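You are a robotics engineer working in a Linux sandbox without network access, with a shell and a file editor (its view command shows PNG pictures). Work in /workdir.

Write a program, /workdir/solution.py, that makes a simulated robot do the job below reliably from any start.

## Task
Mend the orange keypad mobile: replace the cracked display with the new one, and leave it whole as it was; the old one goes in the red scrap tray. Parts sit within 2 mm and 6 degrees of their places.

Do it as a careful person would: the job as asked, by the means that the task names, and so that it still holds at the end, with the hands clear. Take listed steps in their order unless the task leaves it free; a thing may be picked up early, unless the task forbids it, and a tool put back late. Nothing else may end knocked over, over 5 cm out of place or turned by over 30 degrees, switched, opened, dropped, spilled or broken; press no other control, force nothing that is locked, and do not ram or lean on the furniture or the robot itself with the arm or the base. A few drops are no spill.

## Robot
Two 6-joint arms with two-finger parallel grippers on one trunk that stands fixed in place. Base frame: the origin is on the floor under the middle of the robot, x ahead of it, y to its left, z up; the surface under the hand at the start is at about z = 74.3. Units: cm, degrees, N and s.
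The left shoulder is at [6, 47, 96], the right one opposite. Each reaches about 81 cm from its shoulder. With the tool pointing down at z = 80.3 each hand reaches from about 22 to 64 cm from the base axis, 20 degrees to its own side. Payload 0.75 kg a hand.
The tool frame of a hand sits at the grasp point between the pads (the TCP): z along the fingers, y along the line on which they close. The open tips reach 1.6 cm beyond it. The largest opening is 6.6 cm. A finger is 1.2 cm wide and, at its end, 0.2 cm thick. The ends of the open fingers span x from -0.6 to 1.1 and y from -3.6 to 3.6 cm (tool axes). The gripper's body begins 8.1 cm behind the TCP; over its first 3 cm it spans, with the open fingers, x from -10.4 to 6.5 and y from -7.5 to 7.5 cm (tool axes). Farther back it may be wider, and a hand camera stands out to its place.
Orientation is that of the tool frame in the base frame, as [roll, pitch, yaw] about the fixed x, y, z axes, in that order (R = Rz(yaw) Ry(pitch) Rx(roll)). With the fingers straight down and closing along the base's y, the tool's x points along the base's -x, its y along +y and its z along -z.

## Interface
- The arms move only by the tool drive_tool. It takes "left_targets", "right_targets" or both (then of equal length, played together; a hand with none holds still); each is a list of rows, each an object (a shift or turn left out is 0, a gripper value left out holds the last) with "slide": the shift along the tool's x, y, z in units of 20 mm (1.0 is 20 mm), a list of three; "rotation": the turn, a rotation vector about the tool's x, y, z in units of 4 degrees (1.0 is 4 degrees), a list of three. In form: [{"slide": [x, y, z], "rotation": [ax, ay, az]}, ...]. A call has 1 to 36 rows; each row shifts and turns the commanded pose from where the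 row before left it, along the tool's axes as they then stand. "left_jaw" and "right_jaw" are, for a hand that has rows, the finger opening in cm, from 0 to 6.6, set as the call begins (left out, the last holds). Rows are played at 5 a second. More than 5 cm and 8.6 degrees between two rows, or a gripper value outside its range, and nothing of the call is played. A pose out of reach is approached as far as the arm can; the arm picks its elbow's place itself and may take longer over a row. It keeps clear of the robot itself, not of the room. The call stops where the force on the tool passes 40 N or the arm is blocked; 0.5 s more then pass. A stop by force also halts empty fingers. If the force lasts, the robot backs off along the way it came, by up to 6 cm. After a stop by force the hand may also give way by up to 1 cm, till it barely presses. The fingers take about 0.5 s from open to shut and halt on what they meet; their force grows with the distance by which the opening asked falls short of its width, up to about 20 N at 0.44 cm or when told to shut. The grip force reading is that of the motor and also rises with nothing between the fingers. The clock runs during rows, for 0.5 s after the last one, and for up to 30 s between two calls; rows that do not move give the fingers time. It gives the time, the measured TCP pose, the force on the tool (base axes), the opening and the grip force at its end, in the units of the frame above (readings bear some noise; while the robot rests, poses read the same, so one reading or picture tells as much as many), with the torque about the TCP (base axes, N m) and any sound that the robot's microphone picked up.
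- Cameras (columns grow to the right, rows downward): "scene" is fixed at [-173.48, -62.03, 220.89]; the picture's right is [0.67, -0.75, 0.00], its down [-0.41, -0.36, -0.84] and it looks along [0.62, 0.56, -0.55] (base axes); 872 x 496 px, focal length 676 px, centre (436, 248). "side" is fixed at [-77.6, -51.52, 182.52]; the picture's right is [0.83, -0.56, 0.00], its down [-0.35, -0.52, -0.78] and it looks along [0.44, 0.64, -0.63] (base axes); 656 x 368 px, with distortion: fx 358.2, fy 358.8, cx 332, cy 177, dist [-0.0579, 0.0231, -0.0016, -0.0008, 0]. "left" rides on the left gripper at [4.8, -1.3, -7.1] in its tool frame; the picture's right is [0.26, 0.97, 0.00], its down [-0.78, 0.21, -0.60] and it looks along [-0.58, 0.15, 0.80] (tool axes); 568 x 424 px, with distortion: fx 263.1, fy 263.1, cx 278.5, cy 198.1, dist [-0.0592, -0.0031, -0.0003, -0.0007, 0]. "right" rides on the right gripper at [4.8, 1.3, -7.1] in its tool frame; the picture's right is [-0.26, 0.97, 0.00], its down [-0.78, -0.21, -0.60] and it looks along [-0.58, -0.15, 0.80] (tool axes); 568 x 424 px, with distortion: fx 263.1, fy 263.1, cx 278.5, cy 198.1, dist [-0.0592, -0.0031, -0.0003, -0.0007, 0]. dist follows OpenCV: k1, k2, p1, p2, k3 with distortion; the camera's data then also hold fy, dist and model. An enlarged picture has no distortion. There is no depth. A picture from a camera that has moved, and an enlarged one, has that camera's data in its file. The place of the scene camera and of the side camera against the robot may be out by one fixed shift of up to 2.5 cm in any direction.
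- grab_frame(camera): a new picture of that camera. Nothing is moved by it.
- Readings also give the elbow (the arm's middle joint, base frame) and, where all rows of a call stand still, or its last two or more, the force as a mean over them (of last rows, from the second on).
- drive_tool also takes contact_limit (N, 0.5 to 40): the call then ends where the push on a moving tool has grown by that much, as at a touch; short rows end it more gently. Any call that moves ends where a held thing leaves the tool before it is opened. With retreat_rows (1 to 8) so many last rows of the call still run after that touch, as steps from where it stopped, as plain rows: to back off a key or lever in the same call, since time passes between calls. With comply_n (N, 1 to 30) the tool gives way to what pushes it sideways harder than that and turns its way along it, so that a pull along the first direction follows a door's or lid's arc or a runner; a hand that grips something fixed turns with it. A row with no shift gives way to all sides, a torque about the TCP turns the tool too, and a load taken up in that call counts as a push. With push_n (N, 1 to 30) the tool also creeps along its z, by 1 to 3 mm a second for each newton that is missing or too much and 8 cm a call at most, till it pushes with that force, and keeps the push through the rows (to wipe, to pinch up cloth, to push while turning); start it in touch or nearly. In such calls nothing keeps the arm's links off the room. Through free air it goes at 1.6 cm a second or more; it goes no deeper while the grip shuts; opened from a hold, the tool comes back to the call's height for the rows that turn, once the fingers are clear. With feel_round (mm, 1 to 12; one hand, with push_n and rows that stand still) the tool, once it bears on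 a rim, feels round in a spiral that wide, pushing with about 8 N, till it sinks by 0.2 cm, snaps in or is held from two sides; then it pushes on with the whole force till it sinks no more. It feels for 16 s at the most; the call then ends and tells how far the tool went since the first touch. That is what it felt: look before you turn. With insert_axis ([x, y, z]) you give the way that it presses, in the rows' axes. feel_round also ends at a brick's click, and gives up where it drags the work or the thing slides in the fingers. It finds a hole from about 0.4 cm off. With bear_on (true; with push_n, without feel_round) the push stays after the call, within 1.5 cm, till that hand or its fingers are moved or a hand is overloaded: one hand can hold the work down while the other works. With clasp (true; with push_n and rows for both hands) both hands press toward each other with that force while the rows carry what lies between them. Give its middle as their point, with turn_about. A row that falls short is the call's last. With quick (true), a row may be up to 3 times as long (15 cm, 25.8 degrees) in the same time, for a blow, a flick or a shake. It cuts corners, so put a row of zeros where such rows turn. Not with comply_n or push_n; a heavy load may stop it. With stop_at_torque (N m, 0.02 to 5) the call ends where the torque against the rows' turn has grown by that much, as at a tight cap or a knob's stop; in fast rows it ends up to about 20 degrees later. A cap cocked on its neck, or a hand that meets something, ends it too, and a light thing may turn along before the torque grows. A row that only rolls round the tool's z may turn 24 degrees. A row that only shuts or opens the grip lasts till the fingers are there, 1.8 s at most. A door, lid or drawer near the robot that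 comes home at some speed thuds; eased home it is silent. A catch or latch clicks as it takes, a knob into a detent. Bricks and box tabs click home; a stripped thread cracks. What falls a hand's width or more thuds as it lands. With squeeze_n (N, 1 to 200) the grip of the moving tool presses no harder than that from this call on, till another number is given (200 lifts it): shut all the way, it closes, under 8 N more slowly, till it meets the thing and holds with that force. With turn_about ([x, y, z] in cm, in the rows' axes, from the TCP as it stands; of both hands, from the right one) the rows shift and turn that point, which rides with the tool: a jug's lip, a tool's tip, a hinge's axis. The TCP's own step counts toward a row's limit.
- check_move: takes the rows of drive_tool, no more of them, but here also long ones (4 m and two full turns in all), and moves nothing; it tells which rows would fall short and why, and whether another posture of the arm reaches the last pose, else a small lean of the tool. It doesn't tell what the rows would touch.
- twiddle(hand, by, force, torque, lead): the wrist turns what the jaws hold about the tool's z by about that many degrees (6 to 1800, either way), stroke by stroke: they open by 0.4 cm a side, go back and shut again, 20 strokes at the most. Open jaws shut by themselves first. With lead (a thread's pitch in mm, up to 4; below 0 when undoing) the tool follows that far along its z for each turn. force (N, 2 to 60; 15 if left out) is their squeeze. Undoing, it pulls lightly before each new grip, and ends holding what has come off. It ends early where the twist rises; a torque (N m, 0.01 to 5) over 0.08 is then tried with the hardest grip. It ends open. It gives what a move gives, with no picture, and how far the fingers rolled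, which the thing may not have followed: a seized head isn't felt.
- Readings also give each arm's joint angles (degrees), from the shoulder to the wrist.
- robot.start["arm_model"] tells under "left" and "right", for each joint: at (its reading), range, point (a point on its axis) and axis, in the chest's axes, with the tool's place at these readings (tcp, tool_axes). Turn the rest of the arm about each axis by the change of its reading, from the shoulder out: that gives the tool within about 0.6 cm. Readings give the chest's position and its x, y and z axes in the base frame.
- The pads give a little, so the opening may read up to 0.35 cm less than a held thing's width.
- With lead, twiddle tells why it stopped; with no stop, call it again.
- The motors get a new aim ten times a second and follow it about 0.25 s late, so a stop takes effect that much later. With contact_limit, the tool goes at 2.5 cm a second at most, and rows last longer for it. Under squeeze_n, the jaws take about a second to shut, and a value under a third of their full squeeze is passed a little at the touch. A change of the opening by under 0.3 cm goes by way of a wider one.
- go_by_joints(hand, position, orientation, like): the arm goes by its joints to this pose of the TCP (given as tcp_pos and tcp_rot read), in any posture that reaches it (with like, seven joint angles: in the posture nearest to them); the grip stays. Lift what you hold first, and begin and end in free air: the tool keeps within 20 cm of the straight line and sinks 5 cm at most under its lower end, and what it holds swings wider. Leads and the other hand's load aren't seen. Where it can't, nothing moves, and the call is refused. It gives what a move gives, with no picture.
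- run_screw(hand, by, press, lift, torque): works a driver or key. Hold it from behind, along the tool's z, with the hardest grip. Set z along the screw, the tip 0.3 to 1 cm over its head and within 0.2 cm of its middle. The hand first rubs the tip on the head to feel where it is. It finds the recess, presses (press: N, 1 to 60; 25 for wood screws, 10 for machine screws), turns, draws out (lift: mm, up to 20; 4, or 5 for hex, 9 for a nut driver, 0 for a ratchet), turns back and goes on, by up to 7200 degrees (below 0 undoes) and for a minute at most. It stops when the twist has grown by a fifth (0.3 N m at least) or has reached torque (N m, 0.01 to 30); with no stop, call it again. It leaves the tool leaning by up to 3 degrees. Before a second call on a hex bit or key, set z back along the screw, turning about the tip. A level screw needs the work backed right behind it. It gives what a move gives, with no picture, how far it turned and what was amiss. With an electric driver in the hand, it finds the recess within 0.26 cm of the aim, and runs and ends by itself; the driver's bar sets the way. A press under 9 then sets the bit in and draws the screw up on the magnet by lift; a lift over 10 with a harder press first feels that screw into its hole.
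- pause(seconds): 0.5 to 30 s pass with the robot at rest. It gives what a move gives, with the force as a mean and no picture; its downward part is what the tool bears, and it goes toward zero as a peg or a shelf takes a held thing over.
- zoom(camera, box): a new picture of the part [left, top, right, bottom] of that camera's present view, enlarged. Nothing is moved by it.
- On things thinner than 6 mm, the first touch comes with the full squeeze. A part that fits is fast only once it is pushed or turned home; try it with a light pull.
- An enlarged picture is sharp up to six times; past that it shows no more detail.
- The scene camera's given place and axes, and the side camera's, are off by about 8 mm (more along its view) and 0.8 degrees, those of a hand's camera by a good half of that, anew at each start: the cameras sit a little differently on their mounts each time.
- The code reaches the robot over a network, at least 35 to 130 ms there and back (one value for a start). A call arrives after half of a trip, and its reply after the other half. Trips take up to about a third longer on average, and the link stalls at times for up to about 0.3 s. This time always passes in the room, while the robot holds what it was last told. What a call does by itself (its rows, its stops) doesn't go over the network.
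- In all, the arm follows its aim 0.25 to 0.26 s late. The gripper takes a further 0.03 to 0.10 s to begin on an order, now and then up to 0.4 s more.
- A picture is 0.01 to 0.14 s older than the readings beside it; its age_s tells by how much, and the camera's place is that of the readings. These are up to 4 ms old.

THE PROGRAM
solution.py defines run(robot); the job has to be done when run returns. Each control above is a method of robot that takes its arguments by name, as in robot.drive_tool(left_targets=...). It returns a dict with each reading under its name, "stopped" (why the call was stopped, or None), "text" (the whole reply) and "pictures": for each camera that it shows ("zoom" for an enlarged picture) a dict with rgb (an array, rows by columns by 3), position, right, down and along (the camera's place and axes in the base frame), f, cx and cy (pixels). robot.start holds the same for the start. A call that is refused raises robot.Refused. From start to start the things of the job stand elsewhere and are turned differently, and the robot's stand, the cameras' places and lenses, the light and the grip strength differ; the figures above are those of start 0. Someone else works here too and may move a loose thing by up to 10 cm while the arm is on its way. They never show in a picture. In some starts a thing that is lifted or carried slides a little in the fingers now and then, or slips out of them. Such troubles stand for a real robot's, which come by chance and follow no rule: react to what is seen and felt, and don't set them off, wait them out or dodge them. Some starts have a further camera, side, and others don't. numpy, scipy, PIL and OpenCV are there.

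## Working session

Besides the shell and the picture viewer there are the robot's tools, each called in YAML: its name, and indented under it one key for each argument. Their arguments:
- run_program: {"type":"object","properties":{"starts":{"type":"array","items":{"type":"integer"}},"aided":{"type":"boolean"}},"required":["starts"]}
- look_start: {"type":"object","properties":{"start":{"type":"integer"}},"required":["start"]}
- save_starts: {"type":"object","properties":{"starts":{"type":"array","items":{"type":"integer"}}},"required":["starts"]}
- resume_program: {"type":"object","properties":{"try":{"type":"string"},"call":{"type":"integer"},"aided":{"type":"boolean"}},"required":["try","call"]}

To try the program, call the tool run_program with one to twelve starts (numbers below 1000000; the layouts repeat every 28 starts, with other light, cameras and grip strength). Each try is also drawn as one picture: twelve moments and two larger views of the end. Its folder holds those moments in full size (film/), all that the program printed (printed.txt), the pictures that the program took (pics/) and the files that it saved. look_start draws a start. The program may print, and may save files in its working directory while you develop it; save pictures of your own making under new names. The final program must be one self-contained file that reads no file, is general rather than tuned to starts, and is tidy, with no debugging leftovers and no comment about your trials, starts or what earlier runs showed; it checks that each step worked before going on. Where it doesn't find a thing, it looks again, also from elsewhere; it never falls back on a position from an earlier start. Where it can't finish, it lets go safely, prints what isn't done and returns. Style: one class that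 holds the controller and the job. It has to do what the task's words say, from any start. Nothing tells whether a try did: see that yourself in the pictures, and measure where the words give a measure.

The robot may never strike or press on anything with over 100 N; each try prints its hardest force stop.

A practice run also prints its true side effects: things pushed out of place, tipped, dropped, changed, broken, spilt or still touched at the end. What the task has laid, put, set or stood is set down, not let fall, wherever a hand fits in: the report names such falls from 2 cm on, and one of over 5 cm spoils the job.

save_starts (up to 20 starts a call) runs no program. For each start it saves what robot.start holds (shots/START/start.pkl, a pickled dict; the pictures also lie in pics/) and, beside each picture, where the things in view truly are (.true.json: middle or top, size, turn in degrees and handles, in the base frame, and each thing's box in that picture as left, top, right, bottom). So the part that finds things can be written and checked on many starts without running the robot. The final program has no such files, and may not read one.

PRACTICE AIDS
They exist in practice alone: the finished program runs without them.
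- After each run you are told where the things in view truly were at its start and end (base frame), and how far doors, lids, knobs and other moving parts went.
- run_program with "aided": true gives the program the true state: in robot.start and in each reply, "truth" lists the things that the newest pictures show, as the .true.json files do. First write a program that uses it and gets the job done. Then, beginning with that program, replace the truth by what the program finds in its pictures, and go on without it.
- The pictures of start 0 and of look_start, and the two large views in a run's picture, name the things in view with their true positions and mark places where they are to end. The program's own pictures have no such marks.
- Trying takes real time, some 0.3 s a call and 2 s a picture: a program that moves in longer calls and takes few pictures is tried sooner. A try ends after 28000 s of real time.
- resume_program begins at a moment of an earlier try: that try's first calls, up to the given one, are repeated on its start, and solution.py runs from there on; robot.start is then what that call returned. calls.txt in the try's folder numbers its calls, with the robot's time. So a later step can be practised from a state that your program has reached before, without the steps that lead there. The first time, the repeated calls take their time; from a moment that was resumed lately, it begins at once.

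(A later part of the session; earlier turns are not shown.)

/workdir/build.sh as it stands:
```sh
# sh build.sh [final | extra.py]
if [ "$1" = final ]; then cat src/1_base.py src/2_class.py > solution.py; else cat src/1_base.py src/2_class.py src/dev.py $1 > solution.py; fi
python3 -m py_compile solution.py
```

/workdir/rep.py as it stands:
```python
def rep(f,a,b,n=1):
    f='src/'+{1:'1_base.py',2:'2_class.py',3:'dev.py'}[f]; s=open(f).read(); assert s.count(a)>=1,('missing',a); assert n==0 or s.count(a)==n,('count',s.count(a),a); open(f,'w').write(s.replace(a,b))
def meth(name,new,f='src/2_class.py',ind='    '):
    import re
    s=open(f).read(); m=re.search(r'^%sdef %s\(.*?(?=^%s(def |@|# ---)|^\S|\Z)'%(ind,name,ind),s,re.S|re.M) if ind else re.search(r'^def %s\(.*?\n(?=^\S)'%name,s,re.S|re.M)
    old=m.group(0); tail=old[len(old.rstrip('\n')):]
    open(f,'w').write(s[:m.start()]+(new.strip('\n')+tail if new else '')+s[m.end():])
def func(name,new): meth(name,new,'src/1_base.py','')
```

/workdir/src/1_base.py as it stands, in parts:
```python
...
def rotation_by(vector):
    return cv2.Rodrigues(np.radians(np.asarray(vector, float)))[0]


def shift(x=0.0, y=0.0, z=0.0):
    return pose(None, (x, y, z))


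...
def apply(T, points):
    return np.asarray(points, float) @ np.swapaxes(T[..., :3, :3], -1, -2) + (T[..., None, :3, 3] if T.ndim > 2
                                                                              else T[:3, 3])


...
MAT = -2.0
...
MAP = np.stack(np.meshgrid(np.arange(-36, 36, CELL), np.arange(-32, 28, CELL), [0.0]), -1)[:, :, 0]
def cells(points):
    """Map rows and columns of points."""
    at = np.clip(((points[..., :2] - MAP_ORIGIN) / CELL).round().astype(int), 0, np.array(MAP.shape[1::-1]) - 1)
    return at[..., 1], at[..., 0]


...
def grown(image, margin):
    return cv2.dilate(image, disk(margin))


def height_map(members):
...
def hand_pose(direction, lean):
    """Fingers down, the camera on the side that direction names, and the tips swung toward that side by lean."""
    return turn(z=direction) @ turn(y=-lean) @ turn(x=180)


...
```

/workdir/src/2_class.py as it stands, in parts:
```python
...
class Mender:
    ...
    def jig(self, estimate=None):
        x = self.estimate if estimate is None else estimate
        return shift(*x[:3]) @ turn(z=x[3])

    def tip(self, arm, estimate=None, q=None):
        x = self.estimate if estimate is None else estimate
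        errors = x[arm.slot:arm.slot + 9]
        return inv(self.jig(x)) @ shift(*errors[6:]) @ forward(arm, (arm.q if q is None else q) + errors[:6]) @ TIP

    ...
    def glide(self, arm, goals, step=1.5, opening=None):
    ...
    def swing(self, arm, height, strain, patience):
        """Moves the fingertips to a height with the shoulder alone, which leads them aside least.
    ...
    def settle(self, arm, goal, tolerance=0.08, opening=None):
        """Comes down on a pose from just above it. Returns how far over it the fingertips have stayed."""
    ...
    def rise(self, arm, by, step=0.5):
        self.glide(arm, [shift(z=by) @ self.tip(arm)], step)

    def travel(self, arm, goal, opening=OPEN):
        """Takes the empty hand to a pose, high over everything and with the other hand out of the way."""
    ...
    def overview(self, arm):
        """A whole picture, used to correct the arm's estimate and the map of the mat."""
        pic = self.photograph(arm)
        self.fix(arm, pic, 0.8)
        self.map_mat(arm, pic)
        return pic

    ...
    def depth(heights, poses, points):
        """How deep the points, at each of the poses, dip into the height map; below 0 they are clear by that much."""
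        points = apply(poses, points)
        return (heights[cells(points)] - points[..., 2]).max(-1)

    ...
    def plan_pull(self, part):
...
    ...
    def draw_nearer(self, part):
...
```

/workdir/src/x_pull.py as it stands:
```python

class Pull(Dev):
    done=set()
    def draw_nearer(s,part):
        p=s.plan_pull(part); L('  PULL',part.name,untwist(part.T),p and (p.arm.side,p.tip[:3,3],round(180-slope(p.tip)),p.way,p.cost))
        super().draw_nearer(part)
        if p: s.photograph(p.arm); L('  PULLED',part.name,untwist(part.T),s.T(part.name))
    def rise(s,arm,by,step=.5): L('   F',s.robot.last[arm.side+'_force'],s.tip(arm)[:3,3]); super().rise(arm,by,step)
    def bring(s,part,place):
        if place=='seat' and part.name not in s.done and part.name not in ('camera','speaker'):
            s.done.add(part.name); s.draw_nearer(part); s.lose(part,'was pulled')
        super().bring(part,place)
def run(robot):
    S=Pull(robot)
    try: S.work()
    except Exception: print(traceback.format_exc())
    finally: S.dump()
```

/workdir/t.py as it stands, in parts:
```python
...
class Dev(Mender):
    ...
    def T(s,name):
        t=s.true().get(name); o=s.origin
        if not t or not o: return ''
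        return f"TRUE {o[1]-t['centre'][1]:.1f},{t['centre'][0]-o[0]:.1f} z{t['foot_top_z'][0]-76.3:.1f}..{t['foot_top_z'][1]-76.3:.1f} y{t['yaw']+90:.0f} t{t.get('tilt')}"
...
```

```bash
cd /workdir && sed -n 756,1066p src/2_class.py
```

```text
    # ---------------------------------------------------------------- planning

    def heights(self, but=None, extra=(), surroundings=True):
        """A map of the heights of all known things. What is off the mat and away from them rises at 45 degrees."""
        heights = height_map([(JIG, np.eye(4))] + [(part.shape, part.T) for part in self.known(but)] + list(extra))
        if not surroundings:
            return heights
        things = height_map([(part.shape, part.T) for part in self.known()]) > MAT
        unknown = self.off_mat & ~grown(np.uint8(things), 2.5)
        return np.maximum(heights, MAT + np.minimum(cv2.distanceTransform(unknown, cv2.DIST_L2, 3) * CELL, 12))

    def roughness(self):
        """For each map cell, how likely it is that a rib or a foreign thing lies there."""
        return np.nan_to_num(np.fmax(self.ribs, self.clutter), nan=0.5)

    @staticmethod
    def depth(heights, poses, points):
        """How deep the points, at each of the poses, dip into the height map; below 0 they are clear by that much."""
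        points = apply(poses, points)
        return (heights[cells(points)] - points[..., 2]).max(-1)

    def strain(self, arm, tips):
        """For each fingertip pose, a cost that grows toward the end of the arm's reach and is infinite beyond."""
        cost = 0
        for rise in (0, 3.5):
            q = self.joints(arm, shift(z=rise) @ tips)
            room = np.minimum(q - arm.lowest, arm.highest - q).min(-1)
            stretch = np.maximum(33 - q[..., 2], 0) * 0.12
            cost = np.maximum(cost, np.where(room < 3.8, np.inf, np.maximum(8 - room, 0) * 0.3 + stretch))
        return cost

    def grips(self, part, in_phone, leans=LEANS):
        """The ways of holding a part: arm, fingertip pose in the part's frame, width and a cost.

        The tilt is that in which the part is set down.
        """
        for x, y, angle, width, fits_phone in part.grips:
            for direction, lean in ((angle + side, lean) for side in (0, 180) for lean in leans):
                if in_phone and not (fits_phone and lean >= 10) or part.long and abs(lean) > 70:
                    continue
                z = part.low + 0.5 * abs(np.sin(np.radians(lean))) if part.long or abs(lean) < 45 else part.low
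                middle = np.array([x, y, z])
                cost = abs(lean - 15) / 12 + np.hypot(x - part.grips[0][0], y) * 0.6 + 2 * (not fits_phone)
                hand = hand_pose(direction, lean)
                for arm, (degrees, extra) in product(self.arms, self.tilts(part, angle, lean)):
                    tilt = hand_pose(direction, lean - degrees) @ inv(hand)
                    tilt[2, 3] = -apply(tilt, part.hull)[:, 2].min()
                    yield Record(arm=arm, T=shift(*middle) @ hand, middle=middle, width=width, turn=angle, tilt=tilt,
                                 room=FINGER_ROOM, cost=cost + extra)

    @staticmethod
    def tilts(part, angle, lean):
        """How far from flat a part can be set down from a grip, each with a cost.

        Where the hand would lean too far to lay it flat, it is set on an edge, from which it tips flat or, if it was
        upside down, onto a side. One that has tumbled and is hard to take is first moved as it lies to a better spot.
        """
        balance = np.degrees(np.arctan(2 * part.shape.high[int(angle > 0)] / part.shape.high[2]))
        lying = 90 * round(slope(part.T) / 90)
        most = (180 - balance if lying == 180 else balance) - 14
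        degrees = np.clip(lean - np.clip(lean, -46, 35), -most, most)
        yield degrees, abs(degrees) / 15
        if part.name in SMALL and lying and abs(lean) > 45:
            awkward = part.failed or abs(slope(part.T) - lying) > 12
            yield np.copysign(lying, lean), (abs(abs(lean) - lying) - abs(lean)) / 12 + (3 if awkward else 35)

    def cost(self, grip, poses, heights, in_phone):
        """What it costs to hold a part like this at each of its poses, for reach and for room round the hand."""
        tips = poses @ grip.T
        body = self.depth(heights, tips, HAND_BODY)
        cost = self.strain(grip.arm, tips) + np.where(body > -0.7, np.inf, np.maximum(body + 2.5, 0))
        if not in_phone:
            fingers = finger_points(min(grip.width + grip.room, OPEN))
            dip = self.depth(heights, tips, fingers)
            cost += np.where(dip > 0.6, np.inf, 12 * np.maximum(dip, 0))
            ends = apply(tips, fingers[:12])
            over_clutter = self.roughness()[cells(ends)] * (ends[..., 2] < MAT + 0.9)
            cost += 3 * over_clutter.mean(-1)
        return cost

    def takes(self, part, in_phone):
        """The grips with which a part can be taken from where it is, cheapest first.

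        Tight and far leaning ones are tried only if there is no other.
        """
        seated, steep = part.place == 'seat', slope(part.T) > 20
        if steep and in_phone:
            return []
        for margin, room, extra in ((0.35, FINGER_ROOM, 0), (0, 0.6, 5)):
            heights, narrow = grown(self.heights(part), margin), in_phone or seated
            leans = STEEP_LEANS if steep or extra and not narrow else LEANS
            grips = [grip for grip in self.grips(part, narrow, leans) if slope(part.T @ grip.T) > 120]
            for grip in grips:
                # Fingers that open wider than the phone would get past a display and take hold of the shell.
                grip.room = 0.7 if part.name in ('old', 'new') and self.on_jig(part) else room
                # Round a part that leans, the lower finger has no room to stand off.
                rise = (part.T @ grip.T)[2, 1]
                grip.T = shift(z=0.25 * abs(rise)) @ grip.T @ shift(y=0.5 * grip.room * rise)
                grip.cost += self.cost(grip, part.T[None], heights, seated)[0] + 0.7 * (grip.arm is not self.active)
                grip.cost += extra + 6 * abs(rise) + sum(self.resemblance(grip, other) for other in part.failed)
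            grips = sorted((grip for grip in grips if np.isfinite(grip.cost)), key=lambda grip: grip.cost)
            if grips:
                break
        return grips

    @staticmethod
    def resemblance(grip, failed):
        """The cost of a grip for being like one that failed, in the fingers' places and in the arm's pose."""
        places = 4 * (grip.turn == failed.turn) * np.exp(-(norm((grip.middle - failed.middle)[:2]) / 1.2) ** 2)
        return places + (grip.arm is failed.arm) * max(1.5 - norm(gap(grip.T, failed.T)) / 30, 0)

    def free_spots(self, part, heights):
        """Poses in which a part would lie on bare mat with room round it, and what each costs."""
        taken = np.uint8((heights > MAT + 0.05) | (self.roughness() > 0.3)) | self.off_mat
        room = cv2.distanceTransform(np.uint8(heights < MAT + 0.05), cv2.DIST_L2, 3) * CELL
        poses, costs = [], []
        for angle, extra in ((0, 0), (90, 2.5), (-90, 2.5)):
            half = np.abs(rotation_by((0, 0, angle)) @ part.shape.high)[:2] + 0.35
            footprint = np.ones(2 * (half[::-1] / CELL).round().astype(int) + 1)
            free = cv2.dilate(taken, footprint, borderValue=1)[::3, ::3] == 0
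            places, tight = MAP[::3, ::3][free], np.maximum(1.2 - cv2.erode(room, footprint)[::3, ::3][free], 0)
            spots = np.tile(shift(z=MAT) @ turn(z=angle), (len(places), 1, 1))
            spots[:, :2, 3] = places[:, :2]
            poses.append(spots)
            # Beyond the jig the arms have little reach to spare, and cover and frame need it most.
            beyond = (places[:, 1] > 2) * (1.0 + 1.5 * bool(part.clicks))
            costs.append(extra + beyond + 0.7 * tight + 0.12 * norm(places[:, :2] - part.T[:2, 3], axis=1))
        return np.vstack(poses), np.concatenate(costs)

    def goals(self, part, place, heights):
        if place == 'seat':
            return part.seat[None], np.zeros(1)
        if place == 'mat':
            return self.free_spots(part, heights)
        offsets = [(x, y, angle) for x in (0, -0.8, 0.8, -1.6, 1.6) for y in (0, -0.4, 0.4) for angle in (0, 90, 180, 270)]
        poses = [self.parts['tray'].T @ shift(x, y, TRAY_FLOOR) @ turn(z=angle) for x, y, angle in offsets]
        return np.array(poses), np.array([0.6 * np.hypot(x, y) for x, y, _ in offsets])

    def best_move(self, part, grips, place, spots, costs, heights):
        best = None
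        for grip in grips:
            if not len(spots) or best and best.cost <= grip.cost + costs.min():
                break
            poses = spots @ grip.tilt
            roll = np.abs(self.joints(grip.arm, poses @ grip.T)[:, 5] - self.joints(grip.arm, part.T @ grip.T)[5])
            total = grip.cost + costs + self.cost(grip, poses, heights, place == 'seat')
            total += np.where(roll > 135, np.inf, roll / 60)
            if total.min() < (best.cost if best else np.inf):
                best = Record(grip=grip, goal=poses[total.argmin()], place=place, cost=total.min())
        return best

    def plan(self, part, place, reserved=()):
        """The next move that brings a part to its place: straight there, or to a spot from which it can go on."""
        heights = grown(self.heights(part, reserved), 0.35)
        move = self.best_move(part, self.takes(part, place == 'seat'), place,
                              *self.goals(part, place, heights), heights)
        if place == 'mat' or move and move.cost < 9:
            return move
        spots, costs = self.free_spots(part, heights)
        onward = np.full(len(spots), np.inf)
        for grip in self.grips(part, in_phone=True):
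            poses, extra = self.goals(part, place, heights)
            there = self.cost(grip, poses, heights, place == 'seat') + extra
            if len(spots) and np.isfinite(there.min()):
                roll = self.joints(grip.arm, spots @ grip.T)[:, 5] - self.joints(grip.arm, poses[there.argmin()] @ grip.T)[5]
                total = grip.cost + there.min() + self.cost(grip, spots, heights, False)
                onward = np.minimum(onward, np.where(np.abs(roll) > 120, np.inf, total))
        usable = np.isfinite(onward)
        relay = self.best_move(part, self.takes(part, False), 'mat', spots[usable],
                               (costs + onward)[usable], heights)
        return relay if relay and (not move or relay.cost + 3 < move.cost) else move

    def plan_pull(self, part):
        """Where fingers that lean far out can bear on a part's top, and a free way along which to slide it nearer."""
        heights, own = grown(self.heights(part), 0.35), height_map([(part.shape, part.T)])
        flat = (own > MAT) & (grown(own, 0.6) + grown(-own, 0.6) < 0.15)
        # A narrow part would tip over.
        if not flat.any() or part.shape.high[:2].min() < 1.5:
            return None
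        spots = np.array([shift(x, y, z) for (x, y, _), z in zip(MAP[flat], own[flat])])
        best = None
        for arm in self.arms:
            toward = apply(inv(self.jig()), arm.shoulder) - part.T[:3, 3]
            bearing = np.degrees(np.arctan2(toward[1], toward[0]))
            for lean, aside in product((-40, -30, -15, 15, 30), (0, 25, -25, 50, -50, 75, -75)):
                way = rotation_by((0, 0, bearing + aside)) @ (4, 0, 0)
                there = shift(*way) @ part.T
                if self.depth(heights, there, part.hull) > 0.2 or self.off_mat[cells(there[:3, 3])]:
                    continue
                hand = shift(z=0.5 * np.sin(np.radians(abs(lean)))) @ hand_pose(bearing + 180 * (lean > 0), lean)
                cost = sum(self.cost(Record(arm=arm, T=hand), shift(*share * way) @ spots, heights, True) for share in (0, 1))
                # Drawn at a point beside its middle, the part turns.
                lever = spots[:, :3, 3] - part.T[:3, 3]
                cost += abs(aside) / 25 + 0.4 * norm(np.cross(lever, way), axis=1) + 0.3 * norm(lever, axis=1)
                if cost.min() < (best.cost if best else np.inf):
                    best = Record(arm=arm, tip=spots[cost.argmin()] @ hand, way=way, cost=cost.min())
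        return best

    def reservations(self, part):
        """Room on the mat that has to stay free: for the displays on their way, and for larger parts still to come."""
        reserved = []

        def keep(other, T, margin):
            lo, hi = other.shape.low - margin, other.shape.high + margin
            reserved.append((shape([block('mat', (lo[0], hi[0]), (lo[1], hi[1]), (0, 0.9))], 90), T))

        new, tray = self.parts['new'], self.parts['tray']
        if new.place in ('loose', 'mat') and part is not new:
            keep(new, new.T, 1.3)
        if part.name not in STACK:
            return reserved
        for other, place in ((self.parts['old'], 'tray'), (new, 'seat')):
            if other.place not in (place, 'lost') and tray.place != 'lost':
                move = self.plan(other, place)
                if move and move.place == 'mat':
                    keep(other, move.goal, 1.3)
                    break
        for other in (self.parts[name] for name in STACK[STACK.index(part.name) + 1:]):
            if other.place == 'seat' and other.shape.high[0] > part.shape.high[0]:
                move = self.plan(other, 'mat', reserved)
                if move:
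                    keep(other, move.goal, 1.0)
        return reserved

    # ---------------------------------------------------------------- handling parts

    def pick(self, part, grip, leeway):
        """Takes a part and lifts it. Returns False, with nothing touched, if it lies too far from where it was thought."""
        arm, planned, opening = grip.arm, part.T, grip.width + grip.room
        self.travel(arm, shift(z=2 if part.place == 'seat' else 3.2) @ part.T @ grip.T, opening)
        if part.place == 'seat':
            self.inspect(arm, part)
        else:
            whole = self.overview(arm)
            fit = self.measure_loose(arm, self.close_up(arm, part, 1.0), part, part.T, 0.8)
            if fit.share < 0.82:
                fit = self.likelier(part, fit, self.measure_loose(arm, whole, part, part.T, 3))
            if not fit.good:
                part.failed += [grip] * bool(slope(part.T) > TUMBLED)
                self.lose(part, 'is not where it was')
            part.T = fit.pose
        change = gap(planned, part.T)
        if norm(change[:3]) > 0.6 * leeway or norm(change[3:]) > 7 * leeway:
            return False
        part.failed.append(grip)
        for attempt in range(3):
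            self.reach_round(arm, part, part.T @ grip.T)
            self.relax(arm, 0, 5)
            # If the hand has sagged meanwhile, the fingertips would meet the phone before the part is in its seat.
            if attempt == 2 or part.name not in SMALL or gap(part.T @ grip.T, self.tip(arm))[2] > -0.25:
                break
            self.relax(arm, opening)
        if abs(arm.opening - grip.width + 0.08) > 0.25:
            self.relax(arm, opening)
            if part.name in SMALL and part.place == 'loose':
                self.lose(part, 'does not lie as it seemed to')
            raise RuntimeError(f'the fingers missed the {part.title}')
        grasp = inv(self.tip(arm)) @ part.T
        arm.held, arm.gripped, arm.grasp = part, arm.opening, shift(y=-apply(grasp, grip.middle)[1]) @ grasp
        arm.hold, was, part.place, part.grip = self.command(arm, arm.q), part.place, 'hand', grip
        # Its own catch may hold though no snap was heard, and its pop must not be put down to the one under it.
        self.clicks += self.clicks == part.clicks - 1
        height, clicks = self.tip(arm)[2, 3], self.clicks
        if not self.lift(arm, 0.8) or self.clicks < clicks - 1:
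            self.lower(arm, height + PROUD)
            self.let_go(arm, was)
            raise RuntimeError(f'the {part.title} does not come free by itself')
        if part.clicks:
            self.clicks = min(self.clicks, part.clicks - 1)
        part.failed.clear()
        self.measure_held(arm)
        return True

    def reach_round(self, arm, part, goal):
        """Lowers the open fingers round a part; round a thin one, till their tips touch what is under them."""
        # On the main board the tips come down on the board itself, so they feel how high it lies.
        feels = part.name == 'board' and part.place == 'loose'
        # The lower finger has to come down outside a leaning part's low side, which overhangs, and slide in under it.
        inward = goal[2, 1] * np.r_[unit(goal[:2, 1]), 0] * (abs(goal[2, 1]) > 0.25)
        goal, before = shift(*-0.9 * inward) @ goal, np.inf
        self.glide(arm, [shift(z=1.4) @ goal], 0.5)
        for attempt in range(4):
            over = self.settle(arm, goal)
            if -0.17 < over < (0.7 if feels else 0.3) and norm(gap(goal, self.tip(arm))[:2]) < 0.3:
                break
            if attempt == 3 or min(over, before) > 0.4 and abs(over - before) < 0.1:
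                raise RuntimeError(f'the fingers do not get to the {part.title}')
            before = over
        close = self.depth(self.heights(), goal, finger_points(arm.opening)) > -0.15
        if (part.low < 0.2 or inward.any()) and over < 0.11 and close:
            self.swing(arm, goal[2, 3] - 0.3, 0.1, 2)
        elif feels and over > 0.2:
            part.T = shift(z=over) @ part.T
        if inward.any():
            self.glide(arm, [shift(*0.9 * inward) @ self.tip(arm)], 0.2)

    def draw_nearer(self, part):
        """Sets the shut fingers on a part that no grip gets at, and slides it toward the arm."""
        pull = self.plan_pull(part)
        if pull:
            arm = pull.arm
            self.travel(arm, shift(z=2.5) @ pull.tip, 0.5)
            self.overview(arm)
            self.settle(arm, pull.tip, 0.2)
            if self.swing(arm, pull.tip[2, 3] - 0.5, 0.1, 2) > 0.2:
                pressed = shift(z=-1.4) @ self.tip(arm)
                self.glide(arm, [shift(*0.15 * pull.way) @ pressed, shift(*pull.way) @ pressed], 0.3)
                part.T = shift(*pull.way) @ part.T
            self.rise(arm, 2)

    @staticmethod
```

```bash
cd /workdir && sed -n 196,290p src/1_base.py; sed -n 528,566p src/1_base.py; sed -n 644,672p src/1_base.py
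```

```text
def display(face, marks):
    return shape([block('white', (-2.6, 2.6), (-2.1, 2.1), (0, 0.54), edges='tb'),
                  patch(face, (-2.49, 2.49), (-1.99, 1.99), 0.55, '' if face == 'white' else 't'),
                  patch('flex', (-2.6, -0.8), (-1, 1), 0.56), patch('dark', (-1.28, -0.93), (-0.78, 0.78), 0.6)] + marks)


MAT = -2.0
TUMBLED = 70
JIG = shape(
    [block('mat', (-60, 60), (-60, 60), (MAT - 1, MAT), edges=''),
     block('wall', (-8.79, 8.79), (-3.79, 3.79), (MAT, -0.06), edges=''),
     block('metal', (-8.8, 8.8), (-3.8, 3.8), (-0.06, 0), 0.5), disc('yellow', -4, -3.3, 0.04, 0.39)]
    + [block('red', x, (-2.2, 2.2), (0, 0.7), 0.1, 0.08) for x in pair(6.63, 7.59)]
    + [block('red', x, y, (0, 0.45), 0.1, 0.08) for x in pair(5.2, 6.2) for y in pair(2.7, 3.2)]
    # The phone's front shell and keypad, which stay in the jig.
    + [block('dark', (-6.6, 6.6), (-2.7, 2.7), (0.12, 0.3), 0.45, 0.08, 'b'),
       block('dark', (-6.6, -2.5), (-2.7, 2.7), (0.3, 0.9), 0.45),
       block('dark', (-2.5, 0.57), (-2.25, 2.25), (0.3, 0.9), edges=''),
       block('dark', (5.83, 6.6), (-2.7, 2.7), (0.3, 0.9), 0.45), patch('white', (-5.73, 0.3), (-2.12, 2.12), 0.9)]
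    + [block('dark', (5, 6.1), y, (0.3, 0.9)) for y in pair(2.13, 2.7)]
    + [disc('key', -5.18 + 0.958 * i, y, 0.905, 0.3, 0.42) for i in range(6) for y in (-1.26, 0, 1.26)])
BOARD = shape(
    [block('navy', (-6.23, 6.23), (-2.37, 2.37), (0, 0.1)), block('metal', (0.32, 2.12), (-1.56, 1.56), (0.1, 0.42))]
    + [patch('pad', (-0.7, -0.28), (y - 0.14, y + 0.14), 0.14) for y in (-0.2, -0.7, -1.2)])
FRAME = shape(
    [block('grey', (-6.15, 6.15), y, (0.67, 1.13), 0) for y in pair(2.1, 2.7)]
    + [block('grey', x, (-2.25, 2.25), (0.67, 1.15), 0) for x in pair(5.9, 6.6)]
    + [block('grey', x, (-2.1, 2.1), (0.67, 1.15), side='shade')
       for x in ((-5.95, -5.53), (-0.15, 0.23), (2.21, 2.6), (4.17, 4.57), (5.83, 5.95))]
    + [block('grey', x, y, (0.67, 1.15), side='shade')
       for x, half in (((-5.55, -0.1), 2.03), ((0.18, 2.25), 1.64), ((2.56, 4.2), 1.53), ((4.53, 5.87), 0.63))
       for y in pair(half, 2.12)]
    + [block('grey', x, (-2.7, 2.7), (0.57, 1.14), edges='') for x in pair(5.9, 6.45)]
    + [block('grey', (-2.45, 4.95), y, (0, 0.67), edges='b') for y in pair(2.4, 2.7)]
    + [block('grey', x, (-2.4, 2.4), (1.15, 1.42), edges='') for x in pair(6.0, 6.3)])
BATTERY = shape([block('cell', (-2.69, 2.62), (-2, 2), (0, 1.0), 0.1, 0.05, 'to'),
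                 patch('white', (1.65, 2.53), (-1.92, 1.92), 1.08)]
                + [patch('pad', (2.05, 2.6), (y - 0.15, y + 0.15), -0.01) for y in (-0.2, -0.7, -1.2)], 0.13)
SPEAKER = shape([block('dark', (-0.77, 0.77), (-1.52, 1.52), (0, 0.97), bevel=0.03, edges='to'),
                 disc('white', 0.01, 0, 1.07, 0.55, 1.17), disc('dark', 0.01, 0, 1.1, 0.35, 0.885)], 0.15)
CAMERA = shape([block('gold', (-0.595, 0.595), (-0.595, 0.595), (0, 0.9), edges='to'),
                block('shade', (-0.29, 0.29), (-0.29, 0.29), (0.9, 0.99), edges=''),
                disc('shade', 0, 0, 1.0, 0.415), disc('glass', 0, 0, 1.02, 0.211)], 0.08)
COVER_BODY = [block('orange', (-6.6, 6.6), (-2.7, 2.7), (0.05, 0.9), 0.45, 0.08, 'tb'), disc('lens', 5.2, 0, 0.92, 0.55)]
COVER = shape(
    COVER_BODY + [patch('stripe', (-5.29 + 0.54 * k, -5.07 + 0.54 * k), (-1.66, 1.66), 0.91) for k in range(10)]
    + [disc('lens', x, y, 0.9, 0.1, edges='') for x in (2.93, 3.35, 3.77) for y in np.arange(-2.5, 3) * 0.51])
TRAY_FLOOR = 0.4
TRAY = shape([block('red', (-5.4, 5.4), (-4.4, 4.4), (0, TRAY_FLOOR), edges='')]
             + [block('red', x, (-4.7, 4.7), (0, 2.4), 1.0) for x in pair(5.2, 5.75)]
             + [block('red', (-5.7, 5.7), y, (0, 2.4), 1.0) for y in pair(4.2, 4.75)], 0.3)


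def kind(title, form, seat=(0, 0, 0), rim=0.0, low=0.0, width=0.0, along=(0,), others=(), symmetry=360, clicks=0):
    """A thing of the job.

    rim: how far over its seat it rests when it misses it. low: the lowest that a fingertip goes over its foot.
    width, along: the grip across it and the places along it where the fingers have room in the phone.
    others: grips (x, y, turn, width) for outside the phone. clicks: how many catches hold once it is home.
    """
    grips = [(x, 0, 0, width, True) for x in along] + [(*grip, False) for grip in others]
    hull = np.stack(np.meshgrid(*np.linspace(form.low[:2], form.high[:2], 14).T, (0, form.high[2])), -1).reshape(-1, 3)
    return Record(title=title, shape=form, hull=hull, middle=np.array([0, 0, 0.48 * form.high[2]]), seat=shift(*seat),
                  long=form.high[0] > 5, rim=rim, low=low, grips=grips, symmetry=symmetry, clicks=clicks)


OFF_CENTRE = [(x, 0, 0, 5.4) for x in (-1.5, 1.5, -3, 3, -4.5, 4.5)]
DISPLAY = dict(seat=(3.2, 0, 0.3), rim=0.6, low=0.04, width=4.2, along=(-0.4, 0, -1.0),
               others=[(0.6, 0, 0, 4.2), (1.2, 0, 0, 4.2)] + [(0, y, 90, 5.2) for y in (0, -1.2, 1.2)])
KINDS = {
    'cover': kind('back cover', COVER, (0, 0, 1.5), 0.25, 0.27, 5.4, others=OFF_CENTRE, clicks=2),
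    'battery': kind('battery', BATTERY, (-2.82, 0, 1), 0.5, 0.56, 4.0, (0, -0.8, 0.8),
                    [(0, y, 90, 5.36) for y in (0, -1, 1)]),
    'speaker': kind('speaker', SPEAKER, (3.38, 0, 1), 0.5, 0.54, 3.0, symmetry=180,
                    others=[(0, y, 90, 1.54) for y in (0, -0.7, 0.7)]),
    'camera': kind('camera module', CAMERA, (5.2, 0, 1), 0.5, 0.54, 1.2, (-0.08,), [(0, 0, 90, 1.2)], symmetry=90),
    'frame': kind('middle frame', FRAME, (0, 0, 0.33), 0.7, 0.47, 5.4, clicks=1,
                  others=OFF_CENTRE + [(0.04, y, 90, 0.38) for y in (0, -0.7, 0.7)]),
    'board': kind('main board', BOARD, (0, 0, 0.9), 0.4, 0.1, 3.08, (1.2,), [(1.22, 0, 90, 1.78)]),
    'old': kind('cracked display', display('sheet', []), **DISPLAY),
    'new': kind('new display', display('white', [disc('green', 1.3, 0.1, 0.56, 0.7)]), **DISPLAY),
    'tray': kind('scrap tray', TRAY, symmetry=180),
}
SMALL = ['battery', 'speaker', 'camera']
STACK = ['cover', *SMALL, 'frame', 'board']
# What has to be out of the phone before a part can be taken out or put in, from the top down.
ABOVE = {'old': STACK, 'new': STACK, 'board': STACK[:5], 'frame': STACK[:4], 'camera': STACK[:1], 'speaker': STACK[:1],
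         'battery': STACK[:1], 'cover': [], 'tray': []}
# How far frame and cover stand over their seats till their catches hold.
PROUD = 0.17


# ---------------------------------------------------------------- pictures

CELL = 0.25
MAP_ORIGIN = np.array([-36.0, -32.0])
MAP = np.stack(np.meshgrid(np.arange(-36, 36, CELL), np.arange(-32, 28, CELL), [0.0]), -1)[:, :, 0]


def cells(points):
    """Map rows and columns of points."""
    at = np.clip(((points[..., :2] - MAP_ORIGIN) / CELL).round().astype(int), 0, np.array(MAP.shape[1::-1]) - 1)
    return at[..., 1], at[..., 0]


def disk(radius):
    return cv2.getStructuringElement(cv2.MORPH_ELLIPSE, (2 * round(radius / CELL) + 1,) * 2)


def grown(image, margin):
    return cv2.dilate(image, disk(margin))


def height_map(members):
    heights = np.full(MAP.shape[:2], MAT, np.float32)
    solids = [apply(T, box_corners(lo, hi)) for form, T in members for lo, hi in zip(form.lo, form.hi)
              if hi[2] - lo[2] > 0.05]
    for corners in sorted(solids, key=lambda c: c[:, 2].max()):
        polygon = cv2.convexHull(((corners[:, :2] - MAP_ORIGIN) / CELL * 16).round().astype(np.int32))
        cv2.fillConvexPoly(heights, polygon, float(corners[:, 2].max()), shift=4)
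    return heights


def stamp(form, angle):
    """The colour of a shape from straight above, turned by angle, on map cells round its origin (-1: none)."""
    reach = np.ceil(norm(form.high[:2]) / CELL)
    steps = np.arange(-reach, reach + 1) * CELL
    grid = np.stack(np.meshgrid(steps, steps, [500.0]), -1).reshape(-1, 3)
    from_above = shift(z=500) @ turn(x=180) @ turn(z=angle)
    return cast([(form, from_above)], grid * [1, -1, 1] / 500)[1].reshape(len(steps), -1)




def hand_pose(direction, lean):
    """Fingers down, the camera on the side that direction names, and the tips swung toward that side by lean."""
    return turn(z=direction) @ turn(y=-lean) @ turn(x=180)


def finger_points(opening):
    return np.array([(x, side * (opening / 2 + y), -d) for d in (0, 0.6, 1.2, 2, 3, 4.5) for side in (1, -1)
                     for x in np.linspace(-0.5 - 0.35 * d, 0.5 + 0.21 * d, 3) for y in (0.1 * d, 0.21 + 0.42 * d)])


HAND_BODY = np.array([(x, y, -9.7) for x in np.linspace(-10.4, 6.5, 7) for y in np.linspace(-7.5, 7.5, 7)]
                     + [(6.3, y, -8.7) for y in (-3, 0, 3)])


def finger_edges(opening):
    """Points and directions along the outline of the fingers' ends, in the fingertips' frame."""
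    points, directions = [], []
    for side in (1, -1):
        for a, b in (((0.49, 0, 0), (-0.49, 0, 0)), ((1.12, 1.47, -3), (0.49, 0.21, 0)),
                     ((-0.49, 0, 0), (-1.55, 0.3, -3))):
            a, b = ((np.array(p) + (0, opening / 2, 0)) * (1, side, 1) for p in (a, b))
            points += [a + (b - a) * u for u in np.linspace(0.1, 0.9, 13)]
            directions += [unit(b - a) * side] * 13
    return np.array(points), np.array(directions)


def finger_mask(pic, mount, opening):
```

```bash
cd /workdir && cp src/2_class.py src/2_class.py.bak10 && cp src/1_base.py src/1_base.py.bak10 && python3 - <<'E'
from rep import *
meth('plan_pull','''    def plan_pull(self, part):
        """Where fingers that lean far out can hook behind a part or a ledge on it, and a free way to slide it nearer."""
        heights, own = grown(self.heights(part), 0.35), height_map([(part.shape, part.T)])
        open_ground = (grown(own, 1.5) > MAT) & (grown(np.maximum(own, heights), 0.75) < own + 0.05)
        spots = np.array([shift(x, y, z) for (x, y, _), z in zip(MAP[open_ground], own[open_ground])]).reshape(-1, 4, 4)
        best = None
        for arm, lean, aside in product(self.arms, (-40, -30, -15, 15, 30), (0, 25, -25, 50, -50, 75, -75)):
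            toward = apply(inv(self.jig()), arm.shoulder) - part.T[:3, 3]
            bearing = np.degrees(np.arctan2(toward[1], toward[0]))
            way = rotation_by((0, 0, bearing + aside)) @ (5, 0, 0)
            there = shift(*0.8 * way) @ part.T
            hooks = spots[own[cells(spots[:, :3, 3] + 0.27 * way)] > spots[:, 2, 3] + 0.25]
            if not len(hooks) or self.depth(heights, there, part.hull) > 0.2 or self.off_mat[cells(there[:3, 3])]:
                continue
            hand = shift(z=0.5 * np.sin(np.radians(abs(lean)))) @ hand_pose(bearing + 180 * (lean > 0), lean)
            cost = sum(self.cost(Record(arm=arm, T=hand), T @ hooks, heights, True) for T in (np.eye(4), shift(*way)))
            # Pushed at a point beside its middle, the part turns.
            cost += abs(aside) / 25 + 0.4 * norm(np.cross(hooks[:, :3, 3] - part.T[:3, 3], way), axis=1)
            if cost.min() < (best.cost if best else np.inf):
                best = Record(arm=arm, tip=hooks[cost.argmin()] @ hand, way=way, there=there, cost=cost.min())
        return best
''')
meth('draw_nearer','''    def draw_nearer(self, part):
        """Slides a part that no grip gets at toward the arm, with the fingers shut."""
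        pull = self.plan_pull(part)
        if pull:
            arm = pull.arm
            self.travel(arm, shift(z=3) @ pull.tip, 0.5)
            self.overview(arm)
            self.settle(arm, pull.tip, 0.15)
            self.swing(arm, pull.tip[2, 3] - 0.3, 0.1, 2)
            self.glide(arm, [shift(*pull.way) @ shift(z=-0.2) @ self.tip(arm)], 0.3)
            part.T = pull.there
            self.rise(arm, 2)
''')
E
sed -n 92,282p src/2_class.py; sed -n 1232,1325p src/2_class.py; sh build.sh src/x_pull.py
```

```text
    # ---------------------------------------------------------------- moving

    def play(self, arm, commands, opening=None):
        """Plays a list of joint commands, and notices a stop or the loss of what the hand holds."""
        rows = []
        for q in commands:
            start, goal = arm.aim, forward(arm, q)
            step = gap(start, goal)
            count = int(max(norm(step[:3]) / 4.5, norm(step[3:]) / 8)) + 1
            for i in range(count):
                aim = between(start, goal, (i + 1) / count)
                step, arm.aim = untwist(inv(arm.aim) @ aim), aim
                arm.way += norm(step[:3]) + norm(step[3:]) / 3
                rows.append({'slide': (step[:3] / 2).tolist(), 'rotation': (step[3:] / 4).tolist()})
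        jaw = {} if opening is None else {arm.side + '_jaw': float(min(opening, OPEN))}
        for i in range(0, len(rows), 36):
            reply = self.robot.drive_tool(**{arm.side + '_targets': rows[i:i + 36]}, **jaw)
            self.read(reply)
            if reply['stopped'] or 'now the measured' in reply['text']:
                arm.aim = arm.reading
                self.take_aim(arm)
            if arm.held and (arm.opening < arm.gripped - min(0.5, arm.gripped / 2) or 'left the tool' in reply['text']):
                part, arm.held = arm.held, None
                self.lose(part, 'slipped out of the fingers')
            if reply['stopped']:
                raise RuntimeError(f'the {arm.side} arm was stopped')

    def take_aim(self, arm):
        """Commands the pose where the arm is, so that it is known from where the next rows go on."""
        arm.hold = self.command(arm, arm.q)
        aim = forward(arm, arm.hold)
        with suppress(self.robot.Refused):
            self.read(self.robot.go_by_joints(
                hand=arm.side, position=aim[:3, 3].tolist(), like=arm.angles,
                orientation=Rotation.from_matrix(aim[:3, :3]).as_euler('xyz', degrees=True).tolist()))
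            arm.aim = aim

    @staticmethod
    def command(arm, q, step=0.0):
        """What the joints must be told to end a step at q: each is led by as much as its friction holds it back."""
        back, forth = arm.leads
        return q + sag(q) + (forth + back) / 2 + (forth - back) / 2 * np.clip(step / 0.08, -1, 1)

    def path(self, arm, goals, step):
        """The joints along straight lines of the fingertips, by so many cm a row; None where they leave the reach."""
        tips = [self.tip(arm)]
        for goal in goals:
            start = tips[-1]
            way = gap(start, goal)
            count = int(max(norm(way[:3]) / step, norm(way[3:]) / 7)) + 1
            tips += [between(start, goal, (i + 1) / count) for i in range(count)]
        path = np.vstack([arm.q, self.joints(arm, np.array(tips[1:]))])
        beyond = np.maximum(np.maximum(arm.lowest + 1 - path, path - arm.highest + 1), 0)
        return None if (beyond > beyond[0] + 0.2).any() or np.abs(np.diff(path, axis=0)).max() > 45 else path

    def glide(self, arm, goals, step=1.5, opening=None):
        path = self.path(arm, goals, step)
        if path is None:
            raise RuntimeError(f'a move is out of the {arm.side} arm\'s reach')
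        commands = [self.command(arm, q, q - before) for before, q in zip(path, path[1:])]
        if len(commands) > 1:
            commands.insert(0, commands[0] - path[1] + path[0])
        self.play(arm, commands, opening)
        arm.hold = self.command(arm, arm.q)

    def fly(self, arm, stops, step, opening=None):
        """Moves the empty hand through free air: by way of the stops or, where it cannot, high up by its joints."""
        if self.path(arm, stops, step) is None:
            across = np.linspace(arm.q, self.joints(arm, stops[-1]), 16)
            for q in across:
                while self.tip(arm, q=q)[2, 3] < 7:
                    q[1] -= 0.5
            up, down = np.linspace(arm.q, across[0], 6), np.linspace(across[-1], self.joints(arm, stops[-1]), 6)
            stops, step = [self.tip(arm, q=q) for q in (*up[1:-1], *across, *down[1:])], 4
        self.glide(arm, stops, step, opening)

    def nudge(self, arm, step):
        """Turns some joints by a small step, while the others keep the command that holds them."""
        self.play(arm, [np.where(step == 0, arm.hold, self.command(arm, arm.q + step, step))])
        arm.hold = np.where(step == 0, arm.hold, self.command(arm, arm.q))

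    @staticmethod
    def learn(arm, step, miss, rate):
        """Corrects the leads by how far a slow step in free air fell short."""
        for row, sense in enumerate((-1, 1)):
            lead = arm.leads[row] + rate * np.clip(miss, -0.4, 0.4) * (step * sense > 0.08)
            arm.leads[row] = np.clip(lead, sense * FRICTION - 0.5, sense * FRICTION + 0.5)

    def line_up(self, arm, goal, tolerance):
        """Turns the wrist, which steps finest, till lowering the shoulder alone will lead the fingertips to the goal."""
        point, joints, before = arm.grasp if arm.held else np.eye(4), [1, 3, 4, 5], np.inf

        def miss(q):
            return gap(self.tip(arm, q=q) @ point, goal @ point)[[0, 1, 2, 5]]

        for _ in range(6):
            J = np.stack([(miss(arm.q) - miss(arm.q + 0.1 * np.eye(6)[j])) / 0.1 for j in joints], 1)
            step = np.zeros(6)
            step[joints] = np.linalg.solve(J, miss(arm.q))
            left = miss(arm.q + step * np.eye(6)[1])
            aside = norm(left[:2])
            if aside < tolerance and abs(left[3]) < 6 * tolerance or aside > max(0.3, 0.8 * before):
                return
            step[1], before = 0, aside
            step = np.where(np.abs(step) < 0.08, 0, np.clip(step, -2, 2))
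            target = arm.q + step
            self.nudge(arm, step)
            self.learn(arm, step, target - arm.q, 0.35)

    def swing(self, arm, height, strain, patience):
        """Moves the fingertips to a height with the shoulder alone, which leads them aside least.

        Each time that they stay behind, the shoulder is strained by so many degrees more. Returns what is left to go.
        """
        shoulder, stalls, sense = np.eye(6)[1], 0, np.sign(height - self.tip(arm)[2, 3])
        while stalls < patience and sense * (height - self.tip(arm)[2, 3]) > 0.1:
            before = self.tip(arm)[2, 3]
            step = min(abs(height - before), 0.45) / (before - self.tip(arm, q=arm.q + shoulder)[2, 3])
            step, start = -sense * (step + strain * stalls) * shoulder, arm.q
            self.nudge(arm, step)
            if not stalls and abs(arm.q[1] - start[1]) > abs(step[1]):
                self.learn(arm, step, start + step - arm.q, 0.6)
            stalls += sense * (self.tip(arm)[2, 3] - before) < 0.06
        return sense * (height - self.tip(arm)[2, 3])

    def lower(self, arm, height):
        """Lowers the fingertips to a height or till they meet something. Returns how far over it they have stayed."""
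        if self.tip(arm)[2, 3] > height:
            self.swing(arm, height, 0.15, 3)
        return self.tip(arm)[2, 3] - height

    def lift(self, arm, by):
        """Draws a part straight up, pulling as hard as its catches need. Returns whether it came."""
        return self.swing(arm, self.tip(arm)[2, 3] + by, 0.35, 8) < 0.2

    def settle(self, arm, goal, tolerance=0.08, opening=None):
        """Comes down on a pose from just above it. Returns how far over it the fingertips have stayed."""
        hover, start = shift(z=0.5) @ goal, arm.q
        self.glide(arm, [hover], 0.5, opening)
        target = self.joints(arm, hover)
        if target[1] > start[1] + 0.3:
            self.learn(arm, target - start, target - arm.q, 0.15)
        self.line_up(arm, goal, tolerance)
        return self.lower(arm, goal[2, 3])

    def relax(self, arm, opening=None, rows=3):
        """Holds still with no joint straining, so that the fingers can open or shut without pushing."""
        self.play(arm, [arm.hold] * rows, opening)

    def bear_down(self, arm, degrees):
        """Presses straight down from a touch, by about 10 N for each degree."""
        command = self.command(arm, arm.q, np.eye(6)[1]) + [0, degrees, 0.3 * degrees, 0, 0, 0]
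        self.play(arm, [np.minimum(command, arm.highest - 0.2)] * 2)
        arm.hold = self.command(arm, arm.q)

    def rise(self, arm, by, step=0.5):
        self.glide(arm, [shift(z=by) @ self.tip(arm)], step)

    def travel(self, arm, goal, opening=OPEN):
        """Takes the empty hand to a pose, high over everything and with the other hand out of the way."""
        if self.active not in (None, arm):
            self.retire(self.active)
        self.active = arm
        self.take_aim(arm)
        start = self.tip(arm)
        swing = self.joints(arm, goal) - arm.q
        way, stops = gap(start, goal), []
        if norm(way[:2]) > 2.5 or norm(way[3:]) > 12:
            height = 4.5 if abs(swing[5]) < 60 else 7.0
            ends = [shift(z=max(height - T[2, 3], 0)) @ T for T in (start, goal)]
            count = int(abs(swing[5]) / 60) + 1
            stops = [ends[0]]
            for share in np.arange(1, count) / count:
                halfway = self.tip(arm, q=arm.q + swing * share)
                stops.append(pose(halfway[:3, :3], between(*ends, share)[:3, 3]))
            stops.append(ends[1])
        self.fly(arm, stops + [goal], 2.5, opening)

    def retire(self, arm):
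        """Takes a hand up and to its own side."""
        start = self.tip(arm)
        side = np.sign(arm.shoulder[1])
        rest = inv(self.jig()) @ shift(30, 35 * side, 96) @ hand_pose(180 + 45 * side, 0)
        up = shift(z=max(8 - start[2, 3], 0)) @ start
        swing = self.joints(arm, rest) - arm.q
        halfway = self.tip(arm, q=arm.q + swing / 2)
        self.fly(arm, [up, pose(halfway[:3, :3], (up + rest)[:3, 3] / 2), rest], 3.5)
        self.active = None

    # ---------------------------------------------------------------- looking

    # ---------------------------------------------------------------- the job

    def bring(self, part, place):
        """One move of a part toward its place."""
        for leeway in (1, 1, 2, 4):
            move = self.plan(part, place, self.reservations(part)) or self.plan(part, place)
            if move is None and part.place == 'seat':
                raise RuntimeError(f'there is no way to move the {part.title}')
            if move is None:
                if slope(part.T) < 10 and not self.on_jig(part):
                    self.draw_nearer(part)
                self.lose(part, 'cannot be taken as it seems to lie')
            if self.pick(part, move.grip, leeway):
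                break
        else:
            self.lose(part, 'seems to lie otherwise at each look')
        if move.place == 'seat':
            self.insert(move.grip.arm)
        elif move.place == 'tray':
            self.put_in_tray(move.grip.arm, move.goal)
        else:
            self.put_on_mat(move.grip.arm, move.goal)

    def unfinished(self):
        """The parts that are not yet as they are to end, in the order of the work."""
        return [part for part in (self.parts[name] for name in ['old', 'new'] + STACK[::-1])
                if part.place != ('tray' if part.name == 'old' else 'seat') or self.clicks < part.clicks
                or part.unchecked]

    @staticmethod
    def on_jig(part):
        points = apply(part.T, part.hull)
        return part.place == 'seat' or ((np.abs(points[:, :2]) < (8.8, 3.8)).all(1) & (points[:, 2] > -0.5)).any()

    def step(self):
        """Does the next thing that the state of the work calls for."""
        for thing in self.parts.values():
            if thing.place == 'lost' and (thing.name != 'tray' or self.parts['old'].place != 'tray'):
                return self.find(thing)
        part, frame = self.unfinished()[0], self.parts['frame']
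        if part.place == 'seat' and part.clicks:
            return self.click_home(part)
        in_the_way = [other for other in map(self.parts.get, ABOVE[part.name]) if self.on_jig(other)]
        if not in_the_way and part.place == 'seat' and part.unchecked:
            part.checks += 1
            return self.check_seat(part, min(0.5 + 0.2 * part.checks, 1.1) * part.rim)
        if not in_the_way:
            return self.bring(part, 'tray' if part.name == 'old' else 'seat')
        # A frame that is not held by its catch would come up with the parts in its pockets.
        if in_the_way[0].name in SMALL and frame.place == 'seat' and self.clicks < frame.clicks:
            return self.click_home(frame)
        return self.bring(in_the_way[0], 'mat')

    def mend(self):
        self.find_phone()
        self.survey()
        failures = 0
        for _ in range(STEPS):
            if not self.unfinished():
                return
            try:
                self.step()
            except (RuntimeError, self.robot.Refused) as trouble:
                print(f'Trying again: {trouble}.')
                self.back_off()
                failures += 1
                if failures > FAILURES:
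                    raise
        raise RuntimeError('the work does not get on')

    def work(self):
        try:
            self.mend()
            print('The new display is in, the phone is closed and the cracked display lies in the tray.')
        except (RuntimeError, self.robot.Refused) as trouble:
            left = ', '.join(part.title for part in self.unfinished())
            print(f'Not finished: {trouble}. Not in place: {left or "nothing"}.')
        try:
            self.back_off()
            if self.active:
                self.retire(self.active)
        except (RuntimeError, self.robot.Refused) as trouble:
            print(f'The hand could not be taken clear: {trouble}.')


def run(robot):
    Mender(robot).work()
```

run_program:
  starts: [204]
  aided: true

```text
start 204: the program ran to its end; ended at 905 s after 735 calls; force stops 0; side effects: none; picture: runs/045_start204/film.png
truly, at the start (base frame, cm): new display middle [43.0, -13.7, 75.0], turned -94.0 degrees; front shell middle [45.0, 4.0, 76.9], turned -90.0 degrees; grey middle frame middle [45.0, 4.0, 77.3], turned -90.0 degrees; orange back cover middle [45.0, 4.0, 78.2], turned -90.0 degrees; red scrap tray top [32.0, -16.0, 74.7], turned -93.0 degrees; white spray pump middle [28.5, -34.3, 78.7], turned -90.0 degrees; red scrap tray middle [32.0, -16.0, 75.5], turned -93.0 degrees; yellow cloth middle [46.0, -37.5, 75.5]
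truly, at the end (base frame, cm): new display middle [45.0, 0.8, 76.9], turned -90.0 degrees; front shell middle [45.0, 4.0, 76.9], turned -90.0 degrees; grey middle frame middle [45.0, 4.0, 77.3], turned -90.0 degrees; orange back cover middle [45.0, 4.0, 78.2], turned -90.0 degrees; cracked display middle [31.9, -15.9, 75.0], turned -93.0 degrees; red scrap tray top [31.9, -16.0, 74.7], turned -93.0 degrees; white spray pump middle [28.5, -34.3, 78.7], turned -90.0 degrees; yellow cloth middle [46.0, -37.5, 75.5]; red scrap tray middle [31.9, -16.0, 75.5], turned -93.0 degrees
Trying again: the new display was pulled.
Trying again: the main board was pulled.
Trying again: the middle frame was pulled.
Trying again: the camera module is not where it was.
Trying again: the battery was pulled.
Trying again: the back cover was pulled.
The new display is in, the phone is closed and the cracked display lies in the tray.
```

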